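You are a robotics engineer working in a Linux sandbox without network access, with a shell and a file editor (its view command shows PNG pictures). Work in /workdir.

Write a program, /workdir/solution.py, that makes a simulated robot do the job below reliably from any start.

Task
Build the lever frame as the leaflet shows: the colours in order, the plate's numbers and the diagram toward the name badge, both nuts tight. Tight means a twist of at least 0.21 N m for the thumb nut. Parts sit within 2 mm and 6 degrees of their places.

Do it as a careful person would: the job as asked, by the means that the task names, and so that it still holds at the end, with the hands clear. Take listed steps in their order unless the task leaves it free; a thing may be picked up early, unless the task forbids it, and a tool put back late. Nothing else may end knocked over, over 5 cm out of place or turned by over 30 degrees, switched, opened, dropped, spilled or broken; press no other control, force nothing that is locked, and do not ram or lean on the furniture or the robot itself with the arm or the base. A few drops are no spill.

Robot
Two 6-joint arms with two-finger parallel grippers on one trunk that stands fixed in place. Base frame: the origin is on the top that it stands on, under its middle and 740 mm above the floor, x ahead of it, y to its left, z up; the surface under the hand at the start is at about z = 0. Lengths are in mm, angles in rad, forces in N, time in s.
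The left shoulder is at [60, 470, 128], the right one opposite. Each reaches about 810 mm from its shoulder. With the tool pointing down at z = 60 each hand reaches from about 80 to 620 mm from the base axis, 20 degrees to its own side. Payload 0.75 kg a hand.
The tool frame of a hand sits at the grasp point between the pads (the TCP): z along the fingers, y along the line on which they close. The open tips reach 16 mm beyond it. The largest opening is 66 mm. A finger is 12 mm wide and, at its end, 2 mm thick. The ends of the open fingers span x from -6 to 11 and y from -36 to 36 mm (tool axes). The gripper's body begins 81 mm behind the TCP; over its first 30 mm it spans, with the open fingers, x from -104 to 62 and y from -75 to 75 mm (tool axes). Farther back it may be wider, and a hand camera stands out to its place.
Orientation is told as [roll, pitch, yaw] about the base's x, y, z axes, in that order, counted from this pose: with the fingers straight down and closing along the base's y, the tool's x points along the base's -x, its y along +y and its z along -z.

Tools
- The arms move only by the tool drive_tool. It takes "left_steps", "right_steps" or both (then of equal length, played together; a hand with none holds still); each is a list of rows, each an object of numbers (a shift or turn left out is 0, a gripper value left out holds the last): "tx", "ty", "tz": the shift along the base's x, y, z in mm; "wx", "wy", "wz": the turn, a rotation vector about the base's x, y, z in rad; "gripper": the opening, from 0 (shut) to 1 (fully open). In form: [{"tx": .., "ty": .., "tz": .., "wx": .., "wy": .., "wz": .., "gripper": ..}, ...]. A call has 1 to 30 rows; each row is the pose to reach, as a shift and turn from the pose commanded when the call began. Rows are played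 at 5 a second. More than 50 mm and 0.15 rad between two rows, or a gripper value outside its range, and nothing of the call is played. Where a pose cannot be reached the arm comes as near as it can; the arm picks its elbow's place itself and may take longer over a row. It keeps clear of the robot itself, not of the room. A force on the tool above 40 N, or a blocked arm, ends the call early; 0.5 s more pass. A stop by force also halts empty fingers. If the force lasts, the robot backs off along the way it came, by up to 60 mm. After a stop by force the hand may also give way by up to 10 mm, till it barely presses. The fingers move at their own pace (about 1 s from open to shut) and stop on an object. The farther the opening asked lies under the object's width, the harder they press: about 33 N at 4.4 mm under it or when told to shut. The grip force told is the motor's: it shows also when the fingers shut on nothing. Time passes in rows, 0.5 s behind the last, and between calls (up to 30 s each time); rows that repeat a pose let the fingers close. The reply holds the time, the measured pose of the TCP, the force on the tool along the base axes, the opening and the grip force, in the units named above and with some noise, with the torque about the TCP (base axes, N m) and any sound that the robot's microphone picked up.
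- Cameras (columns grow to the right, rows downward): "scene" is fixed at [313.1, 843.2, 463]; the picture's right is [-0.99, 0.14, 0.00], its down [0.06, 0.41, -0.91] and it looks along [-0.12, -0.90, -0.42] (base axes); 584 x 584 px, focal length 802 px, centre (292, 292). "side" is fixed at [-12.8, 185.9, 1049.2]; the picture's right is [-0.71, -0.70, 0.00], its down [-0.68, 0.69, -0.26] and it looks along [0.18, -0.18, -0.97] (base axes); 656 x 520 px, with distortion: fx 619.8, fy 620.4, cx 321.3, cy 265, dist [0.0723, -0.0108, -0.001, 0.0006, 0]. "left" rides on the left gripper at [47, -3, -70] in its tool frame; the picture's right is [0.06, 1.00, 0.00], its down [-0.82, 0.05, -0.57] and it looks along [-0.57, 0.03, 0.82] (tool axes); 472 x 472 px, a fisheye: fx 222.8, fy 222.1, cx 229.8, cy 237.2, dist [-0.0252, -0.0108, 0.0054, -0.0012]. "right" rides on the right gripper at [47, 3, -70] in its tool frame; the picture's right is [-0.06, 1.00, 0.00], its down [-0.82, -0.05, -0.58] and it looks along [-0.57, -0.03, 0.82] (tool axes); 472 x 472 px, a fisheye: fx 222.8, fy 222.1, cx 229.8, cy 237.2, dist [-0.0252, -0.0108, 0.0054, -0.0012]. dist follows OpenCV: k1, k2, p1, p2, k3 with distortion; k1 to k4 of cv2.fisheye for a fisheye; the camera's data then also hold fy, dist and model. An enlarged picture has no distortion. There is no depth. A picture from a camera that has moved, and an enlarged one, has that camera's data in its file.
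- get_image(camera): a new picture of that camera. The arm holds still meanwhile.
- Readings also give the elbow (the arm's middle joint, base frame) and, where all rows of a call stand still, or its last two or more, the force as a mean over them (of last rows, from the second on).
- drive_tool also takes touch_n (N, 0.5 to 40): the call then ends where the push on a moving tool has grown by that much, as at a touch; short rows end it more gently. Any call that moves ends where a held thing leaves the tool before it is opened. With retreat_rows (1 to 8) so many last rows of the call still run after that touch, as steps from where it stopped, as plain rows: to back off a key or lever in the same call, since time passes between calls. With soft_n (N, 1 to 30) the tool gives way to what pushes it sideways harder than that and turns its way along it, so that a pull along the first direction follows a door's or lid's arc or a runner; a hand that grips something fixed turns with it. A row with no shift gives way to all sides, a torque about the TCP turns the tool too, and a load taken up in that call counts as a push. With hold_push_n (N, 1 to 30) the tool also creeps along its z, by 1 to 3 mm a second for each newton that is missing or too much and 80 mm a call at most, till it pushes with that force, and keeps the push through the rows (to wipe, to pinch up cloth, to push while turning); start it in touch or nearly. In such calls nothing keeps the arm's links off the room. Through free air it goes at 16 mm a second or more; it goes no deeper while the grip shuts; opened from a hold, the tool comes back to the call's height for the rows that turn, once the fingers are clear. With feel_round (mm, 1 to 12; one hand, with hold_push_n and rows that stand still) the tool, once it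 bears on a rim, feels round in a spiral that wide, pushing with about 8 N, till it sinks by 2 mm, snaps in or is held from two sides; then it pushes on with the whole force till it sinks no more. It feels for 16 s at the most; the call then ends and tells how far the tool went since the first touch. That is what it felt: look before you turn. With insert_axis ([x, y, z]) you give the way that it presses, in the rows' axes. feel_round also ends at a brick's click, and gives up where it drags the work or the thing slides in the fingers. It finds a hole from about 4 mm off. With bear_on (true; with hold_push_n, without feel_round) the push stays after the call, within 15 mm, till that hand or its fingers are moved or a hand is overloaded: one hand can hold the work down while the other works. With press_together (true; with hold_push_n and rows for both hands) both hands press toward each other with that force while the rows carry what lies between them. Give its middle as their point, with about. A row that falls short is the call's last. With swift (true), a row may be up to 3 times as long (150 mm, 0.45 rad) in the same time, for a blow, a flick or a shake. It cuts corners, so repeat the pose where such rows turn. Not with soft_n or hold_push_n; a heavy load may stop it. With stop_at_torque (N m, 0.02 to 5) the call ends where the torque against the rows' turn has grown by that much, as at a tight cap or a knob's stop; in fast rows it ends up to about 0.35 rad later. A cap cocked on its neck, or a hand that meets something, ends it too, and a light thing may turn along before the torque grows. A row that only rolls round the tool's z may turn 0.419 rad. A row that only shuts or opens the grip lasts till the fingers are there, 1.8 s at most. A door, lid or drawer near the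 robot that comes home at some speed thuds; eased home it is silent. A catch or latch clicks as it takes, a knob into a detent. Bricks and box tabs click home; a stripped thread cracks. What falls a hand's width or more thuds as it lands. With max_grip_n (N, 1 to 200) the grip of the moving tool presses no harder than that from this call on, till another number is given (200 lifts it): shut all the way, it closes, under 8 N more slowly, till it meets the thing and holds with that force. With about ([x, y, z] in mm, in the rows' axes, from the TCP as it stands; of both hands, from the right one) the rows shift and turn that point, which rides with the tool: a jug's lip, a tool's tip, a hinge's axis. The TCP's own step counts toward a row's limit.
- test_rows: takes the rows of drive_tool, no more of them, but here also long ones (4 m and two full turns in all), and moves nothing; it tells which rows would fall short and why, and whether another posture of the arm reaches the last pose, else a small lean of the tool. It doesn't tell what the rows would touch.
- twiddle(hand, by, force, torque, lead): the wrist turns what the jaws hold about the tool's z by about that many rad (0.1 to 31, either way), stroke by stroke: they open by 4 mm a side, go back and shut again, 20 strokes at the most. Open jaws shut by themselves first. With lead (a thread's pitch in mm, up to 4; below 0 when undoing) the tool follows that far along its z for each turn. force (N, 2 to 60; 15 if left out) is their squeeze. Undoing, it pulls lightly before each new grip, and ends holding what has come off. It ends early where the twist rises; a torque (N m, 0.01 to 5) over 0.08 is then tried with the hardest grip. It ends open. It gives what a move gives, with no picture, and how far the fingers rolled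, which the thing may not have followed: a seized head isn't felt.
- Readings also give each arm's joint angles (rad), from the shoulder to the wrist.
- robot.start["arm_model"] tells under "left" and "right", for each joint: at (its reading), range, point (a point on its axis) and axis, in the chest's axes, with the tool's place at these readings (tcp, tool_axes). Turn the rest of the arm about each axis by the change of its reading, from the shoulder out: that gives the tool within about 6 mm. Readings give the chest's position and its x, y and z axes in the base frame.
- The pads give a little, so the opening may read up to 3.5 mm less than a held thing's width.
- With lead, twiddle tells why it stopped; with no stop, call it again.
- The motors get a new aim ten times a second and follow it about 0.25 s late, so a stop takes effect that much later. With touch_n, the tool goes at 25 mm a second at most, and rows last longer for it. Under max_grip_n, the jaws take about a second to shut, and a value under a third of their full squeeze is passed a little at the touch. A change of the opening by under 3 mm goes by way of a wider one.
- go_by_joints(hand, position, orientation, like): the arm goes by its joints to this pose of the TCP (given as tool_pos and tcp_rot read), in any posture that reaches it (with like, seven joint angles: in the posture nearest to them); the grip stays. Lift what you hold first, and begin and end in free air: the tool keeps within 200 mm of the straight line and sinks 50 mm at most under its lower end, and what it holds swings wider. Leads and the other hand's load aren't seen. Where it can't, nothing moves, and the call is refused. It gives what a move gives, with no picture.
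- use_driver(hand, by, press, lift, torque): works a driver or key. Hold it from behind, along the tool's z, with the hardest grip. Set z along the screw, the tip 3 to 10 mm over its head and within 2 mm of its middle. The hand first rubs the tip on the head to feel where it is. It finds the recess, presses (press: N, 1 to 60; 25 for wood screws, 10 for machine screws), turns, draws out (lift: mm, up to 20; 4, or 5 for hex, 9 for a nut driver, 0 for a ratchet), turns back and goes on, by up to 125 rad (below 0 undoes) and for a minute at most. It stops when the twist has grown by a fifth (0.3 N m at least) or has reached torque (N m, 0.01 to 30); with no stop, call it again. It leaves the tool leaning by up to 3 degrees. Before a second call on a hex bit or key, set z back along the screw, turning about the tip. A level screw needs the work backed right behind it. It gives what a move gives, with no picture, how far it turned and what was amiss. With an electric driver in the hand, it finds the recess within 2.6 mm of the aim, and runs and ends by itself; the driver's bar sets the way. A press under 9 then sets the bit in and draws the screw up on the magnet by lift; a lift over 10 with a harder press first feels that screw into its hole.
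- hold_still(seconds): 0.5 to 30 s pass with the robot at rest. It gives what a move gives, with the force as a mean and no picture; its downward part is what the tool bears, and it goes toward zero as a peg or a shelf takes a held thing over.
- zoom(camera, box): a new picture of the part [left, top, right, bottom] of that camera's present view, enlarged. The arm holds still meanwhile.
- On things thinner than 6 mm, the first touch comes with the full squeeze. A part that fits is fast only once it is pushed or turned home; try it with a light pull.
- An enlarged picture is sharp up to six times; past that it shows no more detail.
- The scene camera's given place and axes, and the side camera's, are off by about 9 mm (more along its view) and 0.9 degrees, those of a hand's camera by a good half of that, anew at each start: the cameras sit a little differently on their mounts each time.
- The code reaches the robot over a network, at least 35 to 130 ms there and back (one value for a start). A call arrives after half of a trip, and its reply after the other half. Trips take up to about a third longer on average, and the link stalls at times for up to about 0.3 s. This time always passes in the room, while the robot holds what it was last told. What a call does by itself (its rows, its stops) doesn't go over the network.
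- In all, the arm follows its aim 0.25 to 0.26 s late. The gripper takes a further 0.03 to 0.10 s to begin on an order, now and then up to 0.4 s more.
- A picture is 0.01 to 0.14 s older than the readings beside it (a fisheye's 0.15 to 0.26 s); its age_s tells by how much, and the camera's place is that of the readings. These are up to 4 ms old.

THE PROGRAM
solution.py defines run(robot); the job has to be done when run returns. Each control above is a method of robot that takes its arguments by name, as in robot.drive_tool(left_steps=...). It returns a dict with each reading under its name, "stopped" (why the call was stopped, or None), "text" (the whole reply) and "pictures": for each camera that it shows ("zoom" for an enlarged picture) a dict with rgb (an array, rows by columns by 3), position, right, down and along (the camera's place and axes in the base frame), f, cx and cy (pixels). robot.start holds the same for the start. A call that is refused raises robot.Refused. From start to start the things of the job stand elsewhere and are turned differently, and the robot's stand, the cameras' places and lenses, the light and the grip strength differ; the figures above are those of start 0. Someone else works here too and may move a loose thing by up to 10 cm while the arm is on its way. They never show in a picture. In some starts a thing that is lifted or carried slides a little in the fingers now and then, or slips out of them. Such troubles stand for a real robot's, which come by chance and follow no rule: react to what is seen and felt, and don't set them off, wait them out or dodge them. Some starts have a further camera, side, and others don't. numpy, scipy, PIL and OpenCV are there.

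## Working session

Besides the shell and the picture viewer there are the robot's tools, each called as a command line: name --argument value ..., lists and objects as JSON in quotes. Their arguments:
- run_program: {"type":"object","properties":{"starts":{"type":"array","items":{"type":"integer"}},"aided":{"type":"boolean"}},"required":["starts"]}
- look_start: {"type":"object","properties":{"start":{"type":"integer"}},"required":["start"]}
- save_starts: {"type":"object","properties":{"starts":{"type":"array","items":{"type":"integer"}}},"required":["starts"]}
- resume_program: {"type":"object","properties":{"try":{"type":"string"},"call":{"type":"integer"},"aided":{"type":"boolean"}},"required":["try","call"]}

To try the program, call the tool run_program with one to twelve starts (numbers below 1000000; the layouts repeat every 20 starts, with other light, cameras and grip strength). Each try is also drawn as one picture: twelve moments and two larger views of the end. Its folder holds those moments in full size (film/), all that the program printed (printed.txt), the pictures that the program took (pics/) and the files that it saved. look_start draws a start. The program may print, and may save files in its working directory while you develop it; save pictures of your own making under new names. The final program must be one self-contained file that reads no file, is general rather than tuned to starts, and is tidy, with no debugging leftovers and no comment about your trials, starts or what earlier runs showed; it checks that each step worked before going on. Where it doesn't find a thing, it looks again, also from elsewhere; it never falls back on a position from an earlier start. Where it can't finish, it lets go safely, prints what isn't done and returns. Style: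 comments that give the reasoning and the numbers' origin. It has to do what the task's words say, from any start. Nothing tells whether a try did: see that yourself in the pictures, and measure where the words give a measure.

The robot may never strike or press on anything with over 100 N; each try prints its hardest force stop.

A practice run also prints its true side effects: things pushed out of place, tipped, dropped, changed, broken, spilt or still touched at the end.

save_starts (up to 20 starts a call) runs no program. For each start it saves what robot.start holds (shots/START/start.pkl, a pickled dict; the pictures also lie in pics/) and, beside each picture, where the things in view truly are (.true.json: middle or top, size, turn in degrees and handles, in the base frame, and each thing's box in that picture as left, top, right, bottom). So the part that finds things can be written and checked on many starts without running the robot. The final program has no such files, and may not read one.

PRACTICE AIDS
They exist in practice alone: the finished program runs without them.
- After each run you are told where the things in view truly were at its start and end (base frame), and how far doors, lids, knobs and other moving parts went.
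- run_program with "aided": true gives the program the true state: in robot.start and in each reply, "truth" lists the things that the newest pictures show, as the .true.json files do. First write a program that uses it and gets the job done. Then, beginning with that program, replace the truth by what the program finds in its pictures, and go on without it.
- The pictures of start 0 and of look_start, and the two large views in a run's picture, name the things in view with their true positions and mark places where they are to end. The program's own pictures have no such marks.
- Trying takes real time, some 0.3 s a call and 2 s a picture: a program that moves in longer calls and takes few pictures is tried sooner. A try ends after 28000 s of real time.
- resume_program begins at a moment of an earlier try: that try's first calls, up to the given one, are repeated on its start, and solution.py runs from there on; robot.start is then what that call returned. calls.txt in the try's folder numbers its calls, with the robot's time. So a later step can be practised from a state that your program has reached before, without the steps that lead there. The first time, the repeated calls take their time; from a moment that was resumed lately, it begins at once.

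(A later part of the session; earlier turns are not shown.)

```bash
cd /workdir; for s in 52 53 55 56; do echo == $s; grep -n "STEP set_plate" -A400 runs/038_start$s/say.txt | grep "PAST 57\|PAST 72\|TROUBLE\|CONFIRM plate\|FOUND plate" | cut -c1-170 | sed 's/^[0-9]*-//' | head -12; done
```

```text
== 52
[283 389s] PAST 72.0 0 [-0.3 0.2 67.3 0.5 0.2 -0.1] -4.1
[285 392s] PAST 57.5 0 [-0.9 0.6 55.4 0.5 0.2 0.1] -1.3
[287 396s] PAST 57.5 1.5 [-0. -0.6 55.6 0.2 0.2 0. ] -1.3
[289 402s] PAST 57.5 2.5 [-0.7 -0. 55.5 0.3 0.2 0.2] -1.4
[292 411s] PAST 57.5 3.5 [-0.7 0.2 54.7 0.4 -0.5 -0.1] -1.6
[294 414s] TROUBLE the plate catches on a stud ('thought', array([282., 54., 54., -0., -1., -76.]), 'true', [], 'base', [])
[340 498s] FOUND plate [282.3 53.9 52.6 0. 0. -76.3]
[353 516s] PAST 57.5 0 [-0.4 -0.6 52.7 0.2 0.1 0.2] -4.5
[357 520s] CONFIRM plate 0.78 [-0.2 -0.1 0. -0.4 -0. 0. ] 0.2
[391 569s] PAST 72.0 0 [-0.4 0.2 66.5 -0.3 0.6 -8.4] -5.3
[600 929s] PAST 72.0 0 [ 0.6 -1.8 71.2 -1.1 1.3 -126.5] -0.5
[602 935s] PAST 72.0 2.5 [ 0.2 0.3 65. -0.1 0.7 -126.3] -6.9
== 53
[304 405s] PAST 72.0 0 [-0.5 0.6 65.9 -0. -0.2 0.1] -5.6
[306 408s] PAST 57.5 0 [-0.7 1.3 57.5 0.2 0.1 0. ] 0.2
[308 412s] PAST 57.5 1.5 [-0.8 0.9 56.1 0.1 0.1 -0. ] -1.1
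[310 418s] PAST 57.5 2.5 [-1.2 0.6 55.1 0.1 -1.1 -0. ] 0.3
[313 427s] PAST 57.5 3.5 [-1. 0.3 55.3 -0.1 -1.3 0.1] 0.8
[315 430s] TROUBLE the plate catches on a stud ('thought', array([274., 37., 55., -1., -1., -91.]), 'true', [], 'base', [])
[336 475s] FOUND plate [274.9 36.7 53.3 -0.6 0.8 -91. ]
[346 491s] PAST 57.5 0 [ 0.4 0.2 53.1 0.1 0.2 0. ] -4.0
[350 495s] CONFIRM plate 0.84 [ 0.1 0.6 -0.2 -0.2 0.1 -0. ] 0.2
[391 560s] PAST 72.0 0 [ -0.8 -0.8 69. -0.2 -3.3 -31.5] -2.2
[393 566s] PAST 72.0 2.5 [ 0.1 -0.2 66.3 0.3 0.9 -30.6] -5.4
[424 634s] TROUBLE the nut does not sit in its place ('thought', array([276., 158., 65., 0., -0., -98.]), 'true', [], 'base', [])
== 55
[320 441s] PAST 72.0 0 [-0.7 -0.6 63.9 0.2 0.2 0.2] -7.5
[322 444s] PAST 57.5 0 [-1.3 -0.6 57.7 0.3 -0. 0.3] 0.4
[324 449s] PAST 57.5 1.5 [-0.8 0.1 55.5 0.2 0.7 0.1] -0.4
[326 454s] PAST 57.5 2.5 [-1. 0.7 55.8 0.3 -0.2 -0. ] -1.1
[329 463s] PAST 57.5 3.5 [-1.2 0.6 54.2 0.1 -1.2 -0.1] -0.4
[331 466s] TROUBLE the plate catches on a stud ('thought', array([242., 48., 54., -1., -1., -99.]), 'true', [], 'base', [])
[349 500s] FOUND plate [242. 47.4 52.4 0. 0. -98.9]
[365 520s] PAST 57.5 0 [ 1.1 -0.2 53.5 0.1 0.2 0.1] -3.5
[369 523s] CONFIRM plate 0.87 [0.7 0. 0. 0.1 0.2 0. ] 0.4
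[407 586s] PAST 72.0 0 [-0.5 0.3 65.5 0.1 -0.1 -8.4] -6.5
[598 963s] PAST 72.0 0 [ -0.1 -0.5 65.5 -2.9 -0.8 -157.3] -6.0
== 56
[303 415s] PAST 72.0 0 [ 0.6 -0.9 65.4 -0.1 -0.2 0. ] -6.0
[305 418s] PAST 57.5 0 [-0.1 0.4 55.1 -0.1 0.4 0.2] -1.4
[307 422s] PAST 57.5 1.5 [-0.4 0.3 54.8 -0.1 0.3 0.1] -1.8
[309 428s] PAST 57.5 2.5 [ 0.4 0. 54.8 -0.1 -0.4 -0.3] -1.9
[312 437s] PAST 57.5 3.5 [-0.1 -0. 54.6 -0.1 -0.2 0.3] -2.3
[314 439s] TROUBLE the plate catches on a stud ('thought', array([264., 65., 54., -0., 0., -85.]), 'true', [], 'base', [])
[334 477s] FOUND plate [265.4 65.2 52.8 0. 0. -84.8]
[344 492s] PAST 57.5 0 [-0.3 -0.1 53.3 -0.2 0.2 0.3] -3.6
[348 496s] CONFIRM plate 0.81 [-0.9 0.4 -0.1 -0.2 0.2 0.2] 0.4
[391 565s] PAST 72.0 0 [ 0.1 0.3 65.7 0.1 -0.1 4.2] -6.3
[540 868s] PAST 72.0 0 [ 0.2 0.3 64.4 0.7 0.3 -115.2] -7.4
```

```bash
cd /workdir && grep -n "STEP set_nut" -A60 runs/038_start53/say.txt | grep -v "way\|STANDS" | cut -c1-200 | sed 's/^[0-9]*-//' | head -50
```

```text
211:[350 495s] STEP set_nut nut
[355 503s] check nut 0.87 [ 0.1 -0.7 0.7 0.1 -0.1 -0. ]
[359 508s] gap 26.8 [-0.2 0.1 -0.6 0.4 0.4 -0. ]
[364 515s] sight nut 0.82 [ 0.4 -0.5 0.5 1.1 0.1 -7. ] 26.8
[372 532s] check nut 0.8 [-3. -0.3 0.3 0.1 0.1 -6.6]
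[375 537s] gap 29.2 [ 0.1 -0.1 0.6 0. 0.4 -0.1]
[381 550s] sight nut 0.74 [-0.2 0.7 0.1 0. 1.3 0. ] 29.2
[382 550s]  base 0.75 103 [-0. -0.1 -1.4 -0.1 -0. -0.1]
[389 558s] over [ 0.3 -0. 75. -0.2 0.2 -30.2]
[391 560s] sight nut 0.62 [ 0.2 -0.4 0.5 0.4 -3. -1.3] 29.1
[391 560s] PAST 72.0 0 [ -0.8 -0.8 69. -0.2 -3.3 -31.5] -2.2
[393 566s] sight nut 0.69 [ 0.5 0.6 -0. 0.1 0.8 1.2] 29.0
[393 566s] PAST 72.0 2.5 [ 0.1 -0.2 66.3 0.3 0.9 -30.6] -5.4
[396 567s]  base 0.84 67 [-0.1 -0.3 0.7 0.1 -0. 0. ]
[396 567s] CONFIRM nut 0.86 [ 0.2 0.2 0.6 0.1 -0.1 -0.7] 0.6
[400 575s]  s 0.03 27.3 [-2. -0.9 -1.7 -0.1 0.1 -0.6]
[402 581s]  s 0.05 27.4 [-1.6 -0.7 -1. -0.2 0.1 -0.5]
[404 587s]  s 0.04 27.3 [-1.2 -0.8 -0.2 -0.1 0.2 -0.2]
[406 592s]  s 0.04 27.3 [-0.9 -0.8 -0. 0. 0.2 -0.3]
[408 598s]  s 0.05 27.3 [-0.7 -0.7 -0.2 0. 0.2 -0.4]
[410 604s]  s 0.04 27.4 [-1.4 -0.7 -0.2 0. 0.1 -0.2]
[412 610s]  s 0.02 27.4 [-1.6 -0.7 -0. 0. 0.2 -0. ]
[414 616s]  s 0.03 27.4 [-1.2 -0.9 -0.1 0. 0.1 -0.4]
[416 622s]  s 0.03 27.5 [-1.1 -0.7 -0.1 -0.1 0.2 -0.5]
[418 627s]  s 0.02 27.7 [-1.1 -0.9 -0.1 -0.1 0.2 -0.3]
[423 632s]  base 0.87 66 [-3.7 -0.2 0.5 0.1 -0.3 -0.2]
[423 632s] CONFIRM nut 0.8 [ 4.2 0.3 -1.3 0.3 0.4 -7.1] -1.2
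[424 634s] checkpoint trouble423
[424 634s] TROUBLE the nut does not sit in its place ('thought', array([276., 158., 65., 0., -0., -98.]), 'true', [], 'base', [])
246:[429 642s] STEP set_nut nut
[433 645s]  base 0.84 77 [ 0.3 0.4 1.1 -0. 0.2 0.2]
[433 645s]  wide 0.41 0.68
[433 645s] CONFIRM nut 0.68 [ 4.3 0.7 -0.9 -1. 3.6 -7.3] 0.1
[434 646s] checkpoint trouble433
[434 646s] TROUBLE the nut does not sit in its place ('thought', array([277., 157., 65., 2., 4., -98.]), 'true', [], 'base', [])
253:[439 654s] STEP set_nut nut
[443 657s]  base 0.89 69 [-0.6 -0.5 -0.7 0.1 -0. -0. ]
[443 657s]  wide 0.38 0.69
[443 657s] CONFIRM nut 0.69 [ 3.9 0.6 -1.2 -1.4 4. -7.3] -0.1
[444 658s] checkpoint trouble443
[444 658s] TROUBLE the nut does not sit in its place ('thought', array([276., 158., 63., 2., 4., -99.]), 'true', [], 'base', [])
260:[448 664s] STEP set_nut nut
[452 667s]  base 0.85 71 [ 0.1 -0.1 -0.4 -0. 0.1 -0. ]
[452 667s]  wide 0.4 0.83
[452 667s] CONFIRM nut 0.83 [ 4.2 0.6 1.3 -0.3 -0. -7. ] 1.3
[453 669s] checkpoint trouble452
[453 669s] TROUBLE the nut does not sit in its place ('thought', array([276., 158., 64., -0., 0., -98.]), 'true', [], 'base', [])
267:[457 675s] STEP set_nut nut
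[461 678s]  base 0.84 75 [-0.2 0.3 0.2 -0. 0. 0.1]
[461 678s]  wide 0.45 0.74
```

```bash
cd /workdir; ls; wc -l src/*; cat build.py
```

```text
b1.py
b2.py
b3.py
b4.py
b5.py
base_fit.pkl
build.py
bundle.py
dev.py
e.py
ed.py
ff.py
fitbase.py
fitbase2.py
fitfing.py
fitkin.py
fitlever.py
lev2.pkl
lev2.py
lg.sh
lib0.py
mock.py
mocks.sh
mont.py
mv.py
obs0.5.pkl
obs0.pkl
ov.sh
pics
poses_v.pkl
runs
shots
solution.py
src
src_old1
src_old2
src_old3
src_old4
src_old5
src_old6
src_old7
src_old8
src_old9
start0
starts.txt
t1.py
t10.py
t11.py
t12.py
t13.py
t14.py
t15.py
t2.py
t20.py
t21.py
t22.py
t23.py
t24.py
t3.py
t30.py
t31.py
t32.py
t33.py
t34.py
t35.py
t36.py
t4.py
t5.py
t6.py
t7.py
t8.py
t9.py
t_paint.py
ta.py
tb.py
tc.py
tr.py
v
vis0.py
     2 src/dev_a.py
     2 src/dev_b.py
     6 src/dev_c.py
    29 src/dev_close.py
    58 src/dev_d.py
    59 src/dev_e.py
    37 src/dev_lever.py
    14 src/dev_settle.py
    11 src/dev_small.py
    18 src/dev_survey.py
   115 src/hooks.py
   394 src/p1_geom.py
   323 src/p2_vision.py
   313 src/p3_arm.py
   156 src/p4_bench.py
   419 src/p5_watch.py
   345 src/p6_handle.py
   301 src/p7_steps.py
  2602 total
"""python3 build.py            -> final solution.py
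   python3 build.py X [ckpt]   -> dev build with hooks + src/dev_X.py (ckpt: a pickle to embed as CKPT)"""
import sys,glob,base64,zlib
parts=[open(f).read() for f in sorted(glob.glob('/workdir/src/p[0-9]*.py'))]
if len(sys.argv)>1:
    parts.append(open('/workdir/src/hooks.py').read())
    if len(sys.argv)>2: parts.append('CKPTS=%r\n'%[base64.b64encode(zlib.compress(open(f,'rb').read())) for f in sys.argv[2:]])
    parts.append(open(f'/workdir/src/dev_{sys.argv[1]}.py').read())
src='\n'.join(parts); compile(src,'solution.py','exec'); open('/workdir/solution.py','w').write(src); print(len(src.splitlines()),'lines')
```

```bash
cd /workdir; cat src/p7_steps.py
```

```text
# ----------------------------------------------------------------------------------------------
# The leaflet's steps
# ----------------------------------------------------------------------------------------------

STAR = np.arange(7) * 6 * np.pi / 7
THREAD_START = 65.0             # a nut slides this far down its stud before the thread takes it
LEDGE = 57.5                    # under its thread the stud is thicker, and a hole can catch there
STROKE = np.pi / 6              # either way; any farther and the fingers meet the end lever
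# The wrist's own friction reads as 0.02 to 0.07 N m, and the hardest grip slips at 0.35 to 0.5.
SEATED = 0.135                  # N m: more than a free nut takes
TIGHT = 0.33                    # N m: the 0.21 asked, that friction, and twice the reading's noise


class Job(Handling):
    def dip_in(self, arm, eye, part, seat, corner, mouth, lean, way):
        """Sockets and groove have under 0.5 mm of play and no chamfer, and the arm is good to 1 mm.
        So the part leans, dips its lowest corner in, slides it into the mouth's corner, and stands up.

        way: the corner's places, in mm inward of and above the mouth's corner, and the lean's share."""
        inward, mark = -np.sign(corner), apply(seat, mouth)

        def at(x, y, z, share):
            dipped = pose(np.add(mouth, [x * inward[0], y * inward[1], z]), share * np.radians(lean))
            return self.base.pose @ seat @ dipped @ pose(np.negative(corner)) @ self.hold(arm)

        self.travel(arm, at(*way[0]))
        if eye is not arm:
            self.travel(eye, self.base.pose @ pose((-60, -85, 225), (0.7, 0, 0)) @ hand_at(0, 0, 0, QUARTER), WIDEST)
            self.sight(arm, mark, eye)
        for _ in range(4):
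            arm.move(at(2, 2, 9, 1), pace=10)
            self.sight(arm, mark, eye)
            arm.move(at(2, 2, 3, 1), pace=5)
            arm.settle(at(2, 2, 3, 1), 0.8, apply(part.local, corner), turn=0.015 if eye is arm else 0.008)
            arm.move(*[at(*place) for place in way[1:]], at(-0.5, -0.5, -mouth[2] - 0.5, 0),
                     touching=True, pace=1.5)
            self.sight(arm, mark, eye)
            say('SEAT', part.name, np.round(xyzw(inverse(self.base.pose @ seat) @ part.pose), 1))
            if self.height(part) < SLAB_TOP + 6:            # on the rim it would be 12 mm up
                self.let_go(arm, 9, 50)
                return self.confirm(eye, part, seat, 4)
            arm.move(at(0, 0, 6, 0), touching=True, pace=5)
        raise Trouble(f"the {part.name} does not go in")

    def set_lever(self, lever, x):
        seat, lean = standing(x, ROW_Y, SLAB_TOP), (3, -4.5, 0)
        # The levers wait on the left, but the last socket may lie beyond the left arm's reach.
        farthest = self.base.pose @ seat @ pose((12, 0, 36), 0.5 * np.radians(lean)) @ HOLDS[LEVER][0]
        arm = self.right if self.left.posture(farthest, 0.06) is None else self.left
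        self.fetch(arm, lever)
        aside = 3 if any(other.fitted for other in self.levers[self.levers.index(lever):]) else 12
        way = [(aside, 0, 24, 0.5), (2, 2, -2.5, 1), (-2, -2, -5, 1), (-1.5, -1.5, -9, 0.5)]
        self.dip_in(arm, arm, lever, seat, (-9, -22, 0), (-9.3, -22.3, GRID_TOP - SLAB_TOP), lean, way)

    def set_diagram(self, diagram):
        """The hand that holds the diagram sees it edge-on, so the other one watches from the front.
        It swings in the fingers if its foot drags, so it goes to one wall after the other."""
        self.fetch(self.right, diagram)
        way = [(2, 0, 24, 0.5), (3, 2, -2.5, 1), (3, -2, -4, 1), (2, -0.3, -5, 1), (-2, -0.3, -6, 1),
               (-2, -0.5, -9, 0.9)]
        self.dip_in(self.right, self.left, diagram, standing(0, GROOVE_Y, SLAB_TOP), (80, 6, 0),
                    (80.4, 6.4, GROOVE_TOP - SLAB_TOP), (-6, 3, 0), way)

    def over(self, arm, axis):
        """A function that gives the hand's pose for the held part at a height on this axis of the base."""
        return lambda z, x=0, y=0: self.base.pose @ axis @ pose((x, y, z)) @ self.hold(arm)

    def push_past(self, arm, axis, height, radii):
        """Lowers the held part past a height at which it can catch, and returns whether it went.

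        If it catches, it is stirred in a star, which crosses the middle from all sides."""
        part, at = self.load(arm), self.over(arm, axis)
        for radius in radii:
            star = [at(height - 4, radius * np.cos(a), radius * np.sin(a)) for a in STAR if radius]
            arm.move(*star, at(height - 7.5), touching=True, pace=1.7)
            self.sight(arm)
            say('PAST', height, radius, np.round(xyzw(inverse(self.base.pose @ axis) @ part.pose), 1), round(self.height(part) - height, 1))
            if self.height(part) < height - 2.5:
                return True
        return False

    def slip_on(self, arm, axis, top, mark, lookout):
        """Lines the held part's holes up over what ends at height top, and slips it on.

        lookout: how far above and beside that the part is while the camera takes aim."""
        part, at = self.load(arm), self.over(arm, axis)
        for _ in range(5):
            arm.move(at(top + lookout[0], lookout[1]), pace=10)
            self.sight(arm, mark)
            arm.move(at(top + 3), pace=5)
            arm.settle(at(top + 3), 0.5, part.local[:3, 3], turn=0.006 if part.shape is PLATE else 0.015)
            say('over', np.round(xyzw(inverse(self.base.pose @ axis) @ part.pose), 1))
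            if self.push_past(arm, axis, top, (0, 2.5)):
                return
            arm.move(at(top + 6), touching=True, pace=5)
        raise Trouble(f"the {part.name} does not slip on")

    def pass_ledge(self, arm, axis):
        if not self.push_past(arm, axis, LEDGE, (0, 1.5, 2.5, 3.5)):
            raise Trouble(f"the {self.load(arm).name} catches on a stud")

    def stud(self, side):
        """The hand that works at a stud, and the stud's axes: its camera goes on the outer side."""
        arm = self.right if side > 0 else self.left
        return arm, standing(side * STUD_X, ROW_Y, 0, np.pi * (side > 0))

    def put_on_stud(self, part, side):
        arm, stud = self.stud(side)
        self.fetch(arm, part)
        self.travel(arm, self.over(arm, stud)(STUD_TOP + 32, 12))
        # From 20 mm above and 12 mm aside, the camera sees the stud's top past the part.
        self.slip_on(arm, stud, STUD_TOP, apply(stud, (0, 0, STUD_TOP)), (20, 12))

    def set_pillar(self, pillar, side):
        arm, stud = self.stud(side)
        self.put_on_stud(pillar, side)
        self.pass_ledge(arm, stud)
        # Any lower and the hand's body would meet the end lever; the pillar slides down the rest.
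        arm.move(self.over(arm, stud)(SLAB_TOP + 9), touching=True, pace=4)
        self.let_go(arm, 12, 45)
        self.confirm(arm, pillar, raised(stud, SLAB_TOP), 5)

    def slide_down(self, arm, axis, lowest):
        """A plate that rubs on the levers swings in the fingers and jams, so it goes down in stages,
        and is made level and lined up again before each."""
        plate, at = self.load(arm), self.over(arm, axis)
        for _ in range(10):
            height = self.height(plate)
            if height < lowest + 5:
                return
            arm.settle(at(height - 1), 0.7, plate.local[:3, 3], height=3, turn=0.008, tries=3)
            arm.move(at(max(height - 15, lowest)), touching=True, pace=3)
            self.sight(arm)
            say('SLIDE', np.round(xyzw(inverse(self.base.pose @ axis) @ plate.pose), 1), round(self.height(plate), 1))
        raise Trouble("the plate sticks on the levers")

    def set_plate(self, plate):
        row = standing(0, ROW_Y, 0)
        handles = row @ pose((0, 1.5, 0))       # the middle of the levers' handles and catches
        if self.threaded(plate):                # a try has failed: take it near its higher end
            side = np.sign(plate.pose[2, 0]) or 1
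            arm = self.stud(side)[0]
            self.grasp(arm, plate, hand_at(side * 95, 0, TIPS - 6, np.pi * (side > 0)), 50, WIDEST)
            self.sight(arm)
        else:
            side, arm = 1, self.right
            self.fetch(arm, plate)
            # Beside the levers the plate does not hide the base, and it can be made level again
            # if it has swung in the fingers.
            beside = functools.partial(self.over(arm, handles), HANDLE_TOP + 26, 0, -52)
            self.travel(arm, beside())
            self.sight(arm, (STUD_X, ROW_Y, STUD_TOP))
            arm.move(beside(), self.over(arm, handles)(HANDLE_TOP + 26), pace=10)
        try:
            if self.height(plate) > HANDLE_TOP - 3:
                self.slip_on(arm, handles, HANDLE_TOP, None, (9, 0))
            self.slide_down(arm, handles, STUD_TOP + 12)
            if self.height(plate) > STUD_TOP - 3:
                self.slip_on(arm, row, STUD_TOP, (side * STUD_X, ROW_Y, STUD_TOP), (8, 0))
            self.pass_ledge(arm, row)
        except Trouble:
            if self.threaded(plate):            # pulled up askew, it would jam and lift the frame
                self.let_go(arm, 12, 0)
                self.forget(plate, fell=True)
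            raise
        self.let_go(arm, 12, 95)
        self.confirm(arm, plate, raised(row, PLATE_Z), 3)

    def set_nut(self, nut, side):
        arm, stud = self.stud(side)
        place = inverse(self.base.pose @ stud) @ nut.pose
        if nut.carrier in self.arms or np.linalg.norm(place[:2, 3]) > 5 or place[2, 3] > STUD_TOP - 3:
            self.put_on_stud(nut, side)
            self.let_go(arm, 11, 0)
            z = THREAD_START
        else:                                   # its thread may have taken, so it is not pulled off
            z = np.clip(place[2, 3], NUT_Z, THREAD_START)
            self.park(self.other(arm))
            above = self.base.pose @ stud @ raised(HOLDS[NUT][0], z + 25)
            self.travel(arm, self.in_the_clear(arm, above, 39), 39)
            arm.move(above, pace=10)
        self.tighten(arm, nut, stud, z + self.confirm(arm, nut, raised(stud, z), 4))

    def tighten(self, arm, nut, stud, z):
        """Runs the nut down with a light grip, which slips when it is home, and then tightens it.

        With a pitch of 1.25 mm it takes some 40 strokes; after every ten the hand takes aim anew."""
        def at(turn, height):
            return self.base.pose @ stud @ standing(0, 0, height, turn) @ hand_at(PAD_X - 0.5, 0, TIPS)

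        def run_down(tips):
            """Up to ten light strokes; whether the twist rose beyond the wrist's own friction."""
            aim = tips
            for _ in range(10):
                arm.twist(at(-STROKE, aim), grip=0, squeeze=12)
                say('   s', arm.torque, arm.gap, np.round(xyzw(inverse(at(-STROKE, tips)) @ arm.pose), 1))
                if arm.gap < 24:
                    raise Trouble("the nut is not between the fingers")
                if arm.torque > SEATED:
                    return True
                aim += 0.4 * difference(at(-STROKE, tips), arm.pose)[2]     # the hand creeps
                arm.twist(at(STROKE, aim), grip=39)
            return False

        def pull_tight(tips):
            """One stroke with the hardest grip, in steps that add 0.07 N m once the nut is seated."""
            for turn in np.arange(STROKE, -STROKE, -0.05):
                before = arm.torque
                arm.twist(at(turn, tips), grip=0 if turn == STROKE else None)
                say('   t', round(np.degrees(turn)), arm.torque, arm.gap, np.round(xyzw(inverse(at(turn, tips)) @ arm.pose), 1))
                if (before + arm.torque) / 2 > TIGHT:
                    return True
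            return False

        home = False
        for _ in range(16):
            tips = max(z, NUT_Z + 4)
            arm.move(at(STROKE, tips), pace=5, grip=39)
            arm.settle(at(STROKE, tips), 0.7)
            felt = (pull_tight if home else run_down)(tips)
            arm.grip(39)
            if home and felt:
                arm.move(raised(at(0, tips), 25), pace=10)
                return self.confirm(arm, nut, raised(stud, NUT_Z), 3)
            arm.twist(at(0, tips))
            sunk = -self.confirm(arm, nut, raised(stud, z), 4)
            z -= sunk
            say('nut z', round(z, 1))
            # The light grip may slip over the nut's corners unfelt, so its height counts as well:
            # ten strokes take a free nut down by 1.6 mm.
            home = not home and (felt or z < NUT_Z + 1.2 or sunk < 0.7)
        raise Trouble("the nut does not get tight")

    def take_stock(self):
        if self.base not in self.known:
            self.survey()
        self.known = [self.base]                # on a second try, one part may have passed for another
        self.find(self.levers)
        self.find([self.diagram, self.plate] + self.pillars + self.nuts)

    def steps(self):
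        """What the leaflet shows, in its order: each step's name, its method, the part and its place."""
        steps = [(f"the {lever.name}", self.set_lever, lever, x) for lever, x in zip(self.levers, SOCKET_X)]
        sides = (("left", -1), ("right", 1))
        for parts in (self.pillars, self.nuts):
            parts.sort(key=lambda part: -part.pose[1, 3])
        steps += [(f"the {name} pillar", self.set_pillar, p, side) for p, (name, side) in zip(self.pillars, sides)]
        steps += [("the plate", self.set_plate, self.plate)]
        steps += [(f"the {name} nut", self.set_nut, n, side) for n, (name, side) in zip(self.nuts, sides)]
        return steps + [("the diagram", self.set_diagram, self.diagram)]

    def attempt(self, action, *arguments):
        """Returns the trouble that an action has run into, if any."""
        try:
            action(*arguments)
        except (Trouble, self.robot.Refused, ValueError) as trouble:
            print("Setback:", trouble)
            say('TROUBLE', trouble, report(self, *arguments[:1]))
            return trouble
        return None

    def manage(self, tries, action, *arguments):
        return any(self.attempt(action, *arguments) is None for _ in range(tries))

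    def build(self, steps):
        """Works at the first step that is not done; after a mishap that may be an earlier one."""
        setbacks, troubled = collections.Counter(), None
        while (to_do := [step for step in steps if not step[2].fitted]) and setbacks[troubled] < 8:
            name, method, part, *place = to_do[0]
            if troubled:
                part, trouble = troubled, self.attempt(self.recover, troubled)
            else:
                trouble = self.attempt(method, part, *place)
                part.fitted = trouble is None
                if part.fitted:
                    print("Fitted:", name)
            troubled = trouble and part
            if trouble:                         # a part is only called lost after many looks
                setbacks[part] += 3 if isinstance(trouble, Lost) else 1

    def withdraw(self):
        """Leaves both hands empty and clear of the work."""
        def empty(arm):
            self.free_fingers(arm)
            if self.load(arm):
                self.set_down(arm, None)

        for action, arm in itertools.product((empty, self.park), self.arms):
            self.manage(2, action, arm)


def run(robot):
    job = Job(robot)
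    stocked = job.manage(3, job.take_stock)
    steps = job.steps()
    if stocked:
        job.build(steps)
    job.withdraw()
    undone = [name for name, _, part, *_ in steps if not part.fitted]
    print("Not done: " + ", ".join(undone) if undone else "The lever frame is built.")
```

```bash
cd /workdir; cat src/p5_watch.py
```

```text
# ----------------------------------------------------------------------------------------------
# Finding the parts, and keeping an eye on them
# ----------------------------------------------------------------------------------------------

# The leaflet's levers 1 to 6, and their paint's red, green and blue as a share of the table's.
PAINTS = {"yellow": (1.03, 0.85, 0.19), "red": (0.80, 0.25, 0.22), "blue": (0.33, 0.43, 0.70),
          "black": (0.30, 0.30, 0.32), "brown": (0.58, 0.40, 0.27), "white": (0.95, 0.96, 0.97)}
# Steel, brass and green paint: the ranges of their shades' red less green and blue less green.
TINTS = {PILLAR: ((-0.12, 0.13), (-0.16, 0.2)), NUT: ((0.05, 0.5), (-1.7, -0.5)),
         PLATE: ((-0.42, -0.06), (-0.2, 0.1)), DIAGRAM: ((-9, 9), (-9, 9))}
# How a fallen part may lie: its tilt in degrees, and the height of its lowest point. 10 mm will do
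# for the table, a board or the base's slab; the others are the pillars', studs' and levers' tops.
LIES = {LEVER: [(0, 10), (25, 10), (65, 5), (90, 10), (115, 5)],
        PILLAR: [(0, 10), (45, 10), (90, 10), (90, 32)],
        NUT: [(0, 10), (45, 10), (90, 10), (135, 10), (180, 10), (0, 60), (180, 60)],
        PLATE: [(0, 10), (20, 10), (55, 10), (90, 10), (160, 10), (180, 10), (0, 60), (20, 60), (0, 139)],
        DIAGRAM: [(0, 10), (45, 10), (90, 10)]}
# Where a hand looks from: mm from the middle of what it looks at, and its yaw. The fingers hide a
# third of the view, and another third each time.
LOOKOUTS = [(25, 0, 0), (-30, 0, 0), (0, 45, -1.1), (0, -45, 1.1), (75, 0, 0)]


def level(place, z):
    return standing(place[0, 3], place[1, 3], z, yaw_of(place))


def at_rest(view, shape, seen, z, within):
    """A pose as seen, less the picture's errors if that leaves it upright, or at height z as well.

    One picture tells the distance worst, so the shape gets to that height along the line of sight."""
    if tilt_of(seen) > min(0.07, 2 / np.abs(shape.hull[:, :2]).max()):
        return seen
    middle = apply(seen, shape.middle)
    sight, rise = middle - view.camera[:3, 3], z - seen[2, 3]
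    if abs(rise) < within:
        middle = middle + sight * rise / min(sight[2], -0.5 * np.linalg.norm(sight))
    return standing(*middle, yaw_of(seen)) @ pose(-shape.middle)


def surroundings(points, place, margin=8):
    """A box round a part's points. Enlarged more than this, rounded edges are too broad to find."""
    low, high = points.min(0), points.max(0)
    x, y = ((min(low[i], -16) - margin, max(high[i], 16) + margin) for i in (0, 1))
    return corners(place, x, y, (low[2], high[2]))


def size_of(shape):
    return np.ptp(shape.hull, axis=0).max() / 2


def doubt(shape, sideways, height, tilt):
    """The spread for a fit. Its ends being off tells a shape's yaw; a pillar shows no yaw at all."""
    yaw = {PILLAR: 0.001, NUT: 0.12}.get(shape, 0.4 * sideways / np.abs(shape.hull[:, :2]).max())
    return np.array([sideways, sideways, height, tilt, tilt, yaw])


def unlike(part, shades):
    """How far these shades (see View) are from a part's own colour; under 1 they can be it."""
    if part.shape is LEVER:
        paint = np.log(np.add(PAINTS[part.name.split()[0]], 0.06))
        hue, off = paint - paint.mean(), shades - paint
        # Cameras and light make a paint more or less vivid, and shadows change its brightness more
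        # than its hue. The two nearest paints are 0.47 apart.
        off = off - np.clip(off @ hue / (hue @ hue), -0.2, 0.3)[..., None] * hue
        return np.linalg.norm(off - 0.7 * off.mean(-1, keepdims=True), axis=-1) / 0.23
    low, high = np.transpose(TINTS[part.shape])
    return (np.abs(2 * (shades[..., ::2] - shades[..., 1:2]) - low - high) / (high - low)).max(-1)


def shade_at(view, spots, blockers):
    """The median shade of those of the spots that show; NaN if they are few."""
    solids, pixels = np.concatenate([blockers, view.blockers]), view.pixels(spots)
    shown = view.shows(spots, pixels) & ~hidden(view.camera[:3, 3], spots, solids)
    columns, rows = pixels[shown].round().astype(int).T
    return np.median(view.shades[rows, columns], 0) if len(rows) >= 12 else np.full(3, np.nan)


def looks_like(view, part, place, blockers):
    """Whether the part's own colour shows there. By its edges, an empty rim could be a pillar."""
    if part.shape is LEVER:                     # its bare handle hides some of the paint
        blockers = np.concatenate([LEVER.solids_at(place)[2:], blockers])
    if part.shape is PLATE:                     # one of the four margins of its slots is of brass
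        solids, margins = np.concatenate([PLATE.solids_at(place), blockers]), []
        for y, z in itertools.product((-19, 19), (0, PLATE_TOP)):
            _, green, blue = shade_at(view, apply(place, np.linspace((-90, y, z), (90, y, z))), solids)
            if np.isfinite(green):
                margins.append((green - blue > 0.4) == (y < 0 < z))
        if not margins or not all(margins):
            return False
    return unlike(part, shade_at(view, apply(place, part.shape.core), blockers)) < 1


def ways_to_lie(shape):
    """Poses in which a shape may come to rest after a fall, with its painted middle over the origin."""
    rests = []
    for tilt, floor in LIES[shape]:
        for side in range(1 if shape in ROUND_SHAPES or tilt % 180 == 0 else 4):
            rest = pose(turn=(0, np.radians(tilt), 0)) @ standing(0, 0, 0, side * QUARTER)
            z = heights(shape, rest)
            if np.ptp(z) < 170:                 # nothing is higher for it to lean on
                rests.append(pose((*-apply(rest, shape.core.mean(0))[:2], floor - z.min())) @ rest)
    return rests


class Watch(Bench):
    def __init__(self, robot):
        super().__init__(robot)
        # Till a part is seen, its pose only says where to begin looking: the base is in front of
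        # the robot, the levers' board on the left and the fittings' board on the right.
        left, right = (standing(x, y, BOARD_TOP, -QUARTER) for x, y in ((265, 320), (225, -285)))
        self.base = Part("base", BASE, standing(280, 45, 0, -QUARTER))
        self.levers = [Part(f"{paint} lever", LEVER, left) for paint in PAINTS]
        self.pillars = [Part("pillar", PILLAR, right) for _ in range(2)]
        self.nuts = [Part("nut", NUT, right) for _ in range(2)]
        self.plate, self.diagram = Part("plate", PLATE, right), Part("diagram", DIAGRAM, right)
        self.parts = self.levers + self.pillars + self.nuts + [self.plate, self.diagram]

    def look(self, arm, points=None):
        view, other = arm.look(points), self.other(arm)
        hand = hand_shape(round(other.gap)).solids_at(other.pose)
        view.blockers = np.concatenate([view.blockers, hand])
        return view

    def base_in(self, view):
        """The base's best fit in a view from above, wherever it stands within 110 mm."""
        yaws = yaw_of(self.base.pose) + np.radians(np.arange(-30, 31, 5))
        rests = [standing(0, 0, z) for z in (-12, 12)]      # an arm not yet calibrated errs as much
        guesses = distinct(Search(view, BASE, NOTHING).anywhere(rests, yaws, self.base.pose[:2, 3], 110), BASE, 4)
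        for spread in ([6, 6, 12, 0.06, 0.06, 0.03], [2, 2, 3, 0.01, 0.01, 0.005]):
            fits = [fit([view], BASE, guess, spread, starts=2) for guess in guesses or [self.base.pose]]
            best = max(fits, key=lambda seen: seen.count)
            guesses = [best.pose @ pose((x, 0, 0)) for x in range(-60, 61, 30)]     # the sockets look alike
        return best

    def survey(self):
        """Calibrates both arms on the base, which each of them looks at from four sides or more."""
        fingers, sightings = [], []
        for arm in self.arms:
            self.park(arm)
            shape = fingers_shape(arm.gap)
            shape.solids = NOTHING
            view = View(arm.look().lens, arm.told_mount)
            seen = fit([view], shape, np.eye(4), [5, 4, 7, 0.008, 0.008, 0.008])
            seen.pose = inverse(arm.told_mount) @ seen.pose
            arm.mount = inverse(seen.pose)
            fingers.append(seen)
        for arm, side in zip(self.arms, (1, -1)):
            own = []
            for x, y, z, yaw in ((300, 130, 210, 0), (270, 70, 150, -1.57), (290, 0, 150, 0),
                                 (220, 40, 180, 0.79), (240, 90, 200, -0.6), (310, 30, 200, 0.4)):
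                if len(own) < 4:
                    arm.move(hand_at(x, 20 + side * y, z, side * yaw), rest=2)
                    view = arm.look()
                    seen = self.base_in(view)
                    seen.pose = inverse(view.camera) @ seen.pose
                    if seen.support > 0.7:
                        own.append((arm, arm.joints, seen))
            self.park(arm)
            if len(own) < 3:
                raise Trouble(f"the {arm.side} hand does not see the base")
            sightings += own
        self.base.pose, misfits = calibrate(self.arms, fingers, sightings)
        say('survey', np.round(misfits.max(), 1), [round(float(f.support), 2) for f in fingers + [s[2] for s in sightings]], np.round(xyzw(self.base.pose), 1))
        if misfits.max() > 6:                   # a false sighting; true ones stay within 3 sigmas
            del sightings[misfits.argmax()]
            self.base.pose, misfits = calibrate(self.arms, fingers, sightings)
        if misfits.max() > 6:
            raise Trouble("the views of the base disagree")
        self.known.append(self.base)

    def lookouts(self, middle):
        """Takes an empty hand to one place after another over this spot, and then all over the
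        table, and yields it and the middle of what it sees. At 205 mm it passes over everything."""
        elsewhere = [np.array([x, y]) for x in (170, 350) for y in range(-400, 401, 160)]
        elsewhere.sort(key=lambda spot: np.linalg.norm(spot - middle))
        tours = [(middle, lookout) for lookout in LOOKOUTS] + [(spot, LOOKOUTS[0]) for spot in elsewhere]
        for spot, (x, y, yaw) in tours:
            tool = hand_at(max(spot[0] + x, 190), spot[1] + y, 205, yaw)
            for arm in self.arms[::1 if spot[1] > 0 else -1]:
                if not self.load(arm) and arm.reaches(tool):
                    self.park(self.other(arm))
                    if self.room(arm, tool, WIDEST) > 10:
                        self.travel(arm, tool, WIDEST)
                        yield arm, spot
                        break

    def vacant(self, shape, place):
        """Whether a shape could be there: not in the room of a known thing, and not in mid-air."""
        on_base = np.abs(apply(inverse(self.base.pose) @ place, shape.hull))[:, :2] < BASE.hull.max(0)[:2]
        if heights(shape, place).min() > PLATE_REST + 8 and not on_base.all(1).any():
            return False
        core = apply(place, 0.8 * shape.hull + 0.2 * shape.middle)
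        solids = np.concatenate([self.blockers(), LEAFLET.solids, TRUNK.solids])
        return (solids[..., :3] @ core.T + solids[..., 3:] < 0).all(1).any(0).mean() < 0.1

    def which(self, view, parts, place, fallen=False):
        """The one of these parts, all of one shape, that this pose in the view can be."""
        parts = [part for part in parts if part not in self.known]
        if parts and (fallen or parts[0].shape is LEVER):
            blockers = self.blockers()
            parts = [part for part in parts if looks_like(view, part, place, blockers)]
        return parts[0] if parts and self.vacant(parts[0].shape, place) else None

    def guesses(self, view, middle, parts, fallen):
        """Likely poses in a whole view of these parts, all of one shape."""
        shape, blockers = parts[0].shape, np.concatenate([self.blockers(), LEAFLET.solids])
        step = 5 if shape in (PLATE, DIAGRAM) else 10
        if fallen:
            search = Search(view, shape, blockers, np.min([unlike(part, view.shades) for part in parts], 0))
            places = search.anywhere(ways_to_lie(shape), np.radians(np.arange(0, 360, step)), middle, 175)
            places = distinct(places, shape, 30) + [part.pose for part in parts]
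            places = [place for _, place in sorted(map(search.any_way, places), key=lambda pair: pair[0])]
        else:
            rests = [standing(0, 0, PLATE_REST if shape is PLATE else BOARD_TOP)]
            places = Search(view, shape, blockers).anywhere(rests, np.radians(np.arange(-130, -49, step)), middle, 175)
        return distinct(places, shape, 8 + 2 * len(parts), lambda place: self.which(view, parts, place, fallen))

    def spot(self, arm, view, middle, parts, fallen):
        """Poses of these parts, all of one shape, that are guessed in the whole view and borne out
        by an enlarged one; the best come first."""
        shape, blockers = parts[0].shape, self.blockers()
        spread = doubt(shape, 3, 3, min(0.1, 6 / size_of(shape)) if fallen else 0.005)
        fits = [fit([view], shape, guess, spread, blockers, shape.middle, starts=2)
                for guess in self.guesses(view, middle, parts, fallen)]
        tried, proved = [], []
        for guess in sorted(fits, key=lambda guess: -guess.score):
            if (guess.support > 0.45 and len(tried) < len(parts) + (4 if fallen else 2)
                    and all(apart(guess.pose, other, shape) for other in tried)
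                    and self.which(view, parts, guess.pose, fallen)):
                tried.append(guess.pose)
                close = self.look(arm, surroundings(shape.hull, guess.pose))
                seen = fit([close], shape, guess.pose, spread * [0.6, 0.6, 1, 1, 1, 1], blockers, shape.middle)
                say('   spot', parts[0].name.split()[-1], int(fallen), round(guess.support, 2), round(guess.count), '->', round(seen.support, 2), round(seen.weakest, 2), round(seen.count), np.round(xyzw(seen.pose)))
                # Along the rim of a board or of a sheet, a shape's edges fit one way only.
                if seen.weakest > 0.42 and seen.count > 30:
                    proved.append(seen)
        return [seen.pose for seen in sorted(proved, key=lambda seen: -seen.support)]

    def examine(self, shape, place):
        """One picture tells badly how high a fallen part lies, how it leans and which way round it
        is; four from different sides tell it well. Returns its pose, or None if they don't show it."""
        pivot, blockers = shape.middle, self.blockers()
        views = [self.look(arm, surroundings(shape.hull, place, max(14, 45 - size_of(shape))))
                 for arm, _ in itertools.islice(self.lookouts(apply(place, pivot)[:2]), 4)]
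        spread, best = doubt(shape, 5, 5, min(0.13, 8 / size_of(shape))), Fit(place)
        turned = pose((0, 0, 2 * pivot[2]), (np.pi, 0, 0)) if shape is NUT else standing(0, 0, 0, np.pi)
        for turn, share in ((np.eye(4), 1), (turned, 1), (np.eye(4), 0.5), (turned, 0.5)):
            joint = fit(views, shape, best.pose @ turn, share * spread, blockers, pivot).pose
            # The camera's poses are half a mm off each, so the edges are counted view by view.
            each = [fit([view], shape, joint, doubt(shape, 0.6, 0.6, 0.004), blockers, pivot, starts=1)
                    for view in views]
            seen = Fit(joint, sum(one.shown for one in each), sum(one.count for one in each))
            say('     examine', round(seen.support, 2), round(seen.score), np.round(xyzw(seen.pose)), round(np.degrees(tilt_of(seen.pose))))
            if seen.score > best.score and heights(shape, seen.pose).min() > -3.5:
                best = seen
        return at_rest(views[0], shape, best.pose, 0, 0) if best.support > 0.6 else None

    def note(self, view, parts, place):
        part = self.which(view, parts, place)
        if part:
            say('FOUND', part.name, np.round(xyzw(place), 1))
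            part.carrier, part.pose, part.fell = None, place, False
            self.known.append(part)

    def find(self, parts, others=()):
        """Looks till these parts are found, and five times for the others, which may lie hidden."""
        missing = [part for part in dict.fromkeys([*parts, *others]) if part not in self.known]
        if not missing:
            return
        for k, (arm, middle) in enumerate(self.lookouts(missing[0].pose[:2, 3])):
            view, doubtful = self.look(arm), []
            # The big shapes go first, since they hide others. A part that is not known to have
            # fallen gets two looks as an upright one, before any way of lying counts.
            for fallen, shape in itertools.product((False, True), (DIAGRAM, PLATE, LEVER, PILLAR, NUT)):
                alike = [part for part in missing if part.shape is shape and part not in self.known
                         and (part.fell == fallen or fallen and k >= 2)]
                for place in self.spot(arm, view, middle, alike, fallen) if alike else []:
                    if fallen:
                        doubtful.append((alike, place))
                    else:
                        z = PLATE_REST if shape is PLATE else BOARD_TOP
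                        self.note(view, alike, at_rest(view, shape, place, z, 12))
            for alike, place in doubtful[:4]:
                place = self.examine(alike[0].shape, place) if self.which(view, alike, place) else None
                if place is not None:
                    self.note(view, alike, place)
            missing = [part for part in missing
                       if part not in self.known and (part in parts or k < 4)]
            if not missing:
                return
        raise Lost("not found: " + ", ".join(part.name for part in missing))

    def find_base(self):
        for arm, _ in self.lookouts(self.base.pose[:2, 3]):
            seen = self.base_in(self.look(arm))
            say('BASE', round(seen.support, 2), np.round(xyzw(seen.pose), 1))
            if seen.support > 0.6:
                self.base.pose = level(seen.pose, 0)
                return self.known.append(self.base)
        raise Lost("not found: base")

    def forget(self, part, fell=False):
        part.goes_with(None)
        part.fell, part.fitted = fell or tilt_of(part.pose) > 0.1, False
        self.known.remove(part)

    def miss(self, part, why):
        self.forget(part)
        raise Trouble(f"the {part.name} {why}")

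    def refit(self, views, part, guess, spread, pivot=(0, 0, 0), floor=0):
        """A part's fit near guess, or five times as far off if it fits clearly better there.

        The rounded edges' highlights look like the part farther away, so it must stay over floor."""
        blockers = self.blockers(part)
        seen = fit(views, part.shape, guess, spread, blockers, pivot)
        if seen.support < 0.85:
            farther = fit(views, part.shape, guess, 5 * np.array(spread), blockers, pivot)
            lowest = heights(part.shape, farther.pose).min()
            if farther.support > seen.support + 0.08 and lowest > floor - 4:
                say('   wide', round(seen.support, 2), round(farther.support, 2))
                return farther
        return seen

    def glance(self, arm, part):
        """A close look at a part that nothing holds. Notes where it is, and returns the fit."""
        close = self.look(arm, surroundings(part.shape.hull, part.pose))
        spread = doubt(part.shape, 2, 1.5, 0.003 if tilt_of(part.pose) < 0.01 else 0.015)
        seen = self.refit([close], part, part.pose, spread)
        say('check', part.name, round(seen.support, 2), np.round(xyzw(inverse(part.pose) @ seen.pose), 1))
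        if seen.support > 0.55:
            # From above, the height of a tall thing is seen badly, and hardly matters.
            within = {LEVER: 4.5, DIAGRAM: 9}.get(part.shape, 2.5)
            part.pose = at_rest(close, part.shape, seen.pose, part.pose[2, 3], within)
        return seen

    def locate_base(self, views, near):
        """Notes where the base is; the fit is to be best near this point."""
        pivot = apply(inverse(self.base.pose), near) * [1, 1, 0]
        seen = self.refit(views, self.base, level(self.base.pose, 0),
                          [1.5, 1.5, 1, 0.003, 0.003, 0.006], pivot)
        say('   base', round(seen.support, 2), round(seen.shown), np.round(xyzw(inverse(self.base.pose) @ seen.pose), 1))
        if seen.shown < 40:                     # the plate can hide nearly all of it
            return
        if seen.support < 0.45:
            self.miss(self.base, "is not where it was")
        self.base.pose = seen.pose

    def sight(self, arm, mark=None, eye=None):
        """Notes how the held part sits in the fingers, and where the base is if mark is a point of it.

        eye: the hand that looks, if it is the other one."""
        part, eye = self.load(arm), eye or arm
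        # The part can slide on the pads and swing about the line between them, but hardly otherwise.
        across = np.abs(part.local[1, :3]) > 0.7
        spread = np.r_[np.where(across, 0.4, 1.0), np.where(across, 0.03, 0.007)]
        if part.shape in ROUND_SHAPES:
            spread[5] = doubt(part.shape, 1, 1, 1)[5]
        pads = apply(inverse(part.local), (PAD_X, 0, TIPS - 3))
        hull = part.shape.hull
        for margin in (8, 35):
            points = surroundings(hull[hull[:, 2] < 40] if eye is arm else hull, part.pose, margin)
            if mark is not None:
                points = np.vstack([points, corners(self.base.pose @ pose(mark), *[span(8)] * 3)])
            close = self.look(eye, points)
            seen = self.refit([close], part, part.pose, spread * (1 + (eye is not arm)), pads)
            say('sight', part.name, round(seen.support, 2), np.round(xyzw(inverse(part.pose) @ seen.pose), 1), arm.gap)
            if seen.support > 0.5:
                part.pose = seen.pose
                if mark is not None:
                    self.locate_base([close, self.look(eye)], part.pose[:3, 3])
                return
        part.fell = True
        raise Trouble(f"the {part.name} is not seen in the fingers")

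    def height(self, part, place=None):
        """How high the highest point of a part's foot is on the base."""
        foot = part.shape.hull * [1, 1, 0]
        return apply(inverse(self.base.pose) @ (part.pose if place is None else place), foot)[:, 2].max()

    def confirm(self, eye, part, seat, within):
        """Looks whether a part that was let go sits at seat on the base. Returns how much higher it is."""
        close = self.look(eye, surroundings(part.shape.hull, self.base.pose @ seat))
        self.locate_base([close, self.look(eye)], part.pose[:3, 3])
        place, spread = self.base.pose @ seat, doubt(part.shape, 0.5, 2, 0)
        spread[3:5] = np.minimum(1 / np.abs(part.shape.hull[:, 1::-1]).max(0), 0.02)
        seen = self.refit([close], part, place, spread, floor=place[2, 3])
        off = apply(inverse(place), seen.pose[:3, 3])
        say('CONFIRM', part.name, round(seen.support, 2), np.round(xyzw(inverse(place) @ seen.pose), 1), round(self.height(part, seen.pose) - seat[2, 3], 1))
        if seen.support < 0.5:
            self.miss(part, "is not seen in its place")
        if self.height(part, seen.pose) > seat[2, 3] + within or np.linalg.norm(off[:2]) > 3:
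            part.pose = seen.pose
            raise Trouble(f"the {part.name} does not sit in its place")
        part.carrier, part.local = self.base, seat
        return off[2]

    def threaded(self, plate):
        """Whether some of the levers stand in the plate's slots."""
        place = inverse(self.base.pose) @ plate.pose
        return (np.hypot(place[0, 3], place[1, 3] - ROW_Y) < 12 and abs(yaw_of(place)) < 0.1
                and PLATE_Z - 5 < heights(PLATE, place).min() < HANDLE_TOP - 3)

    def check_levers(self):
        """Till the plate holds them, a blow can tip fitted levers over in their sockets."""
        fitted = [lever for lever in self.levers if lever.fitted and not self.threaded(self.plate)]
        middle = apply(self.base.pose, (0, ROW_Y, 0))
        for arm, _ in itertools.islice(self.lookouts(middle[:2]), bool(fitted)):
            self.locate_base([self.look(arm)], middle)
            for lever in fitted:
                close = self.look(arm, surroundings(LEVER.hull, lever.pose))
                seen = fit([close], LEVER, lever.pose, doubt(LEVER, 1.5, 1.5, 0.01), self.blockers(lever))
                say('STANDS', lever.name, round(seen.support, 2), round(seen.shown))
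                if seen.shown > 30 and seen.support < 0.5:
                    self.forget(lever, fell=True)
        knocked = [lever.name for lever in fitted if not lever.fitted]
        if knocked:
            raise Trouble("knocked out of place: " + ", ".join(knocked))
```

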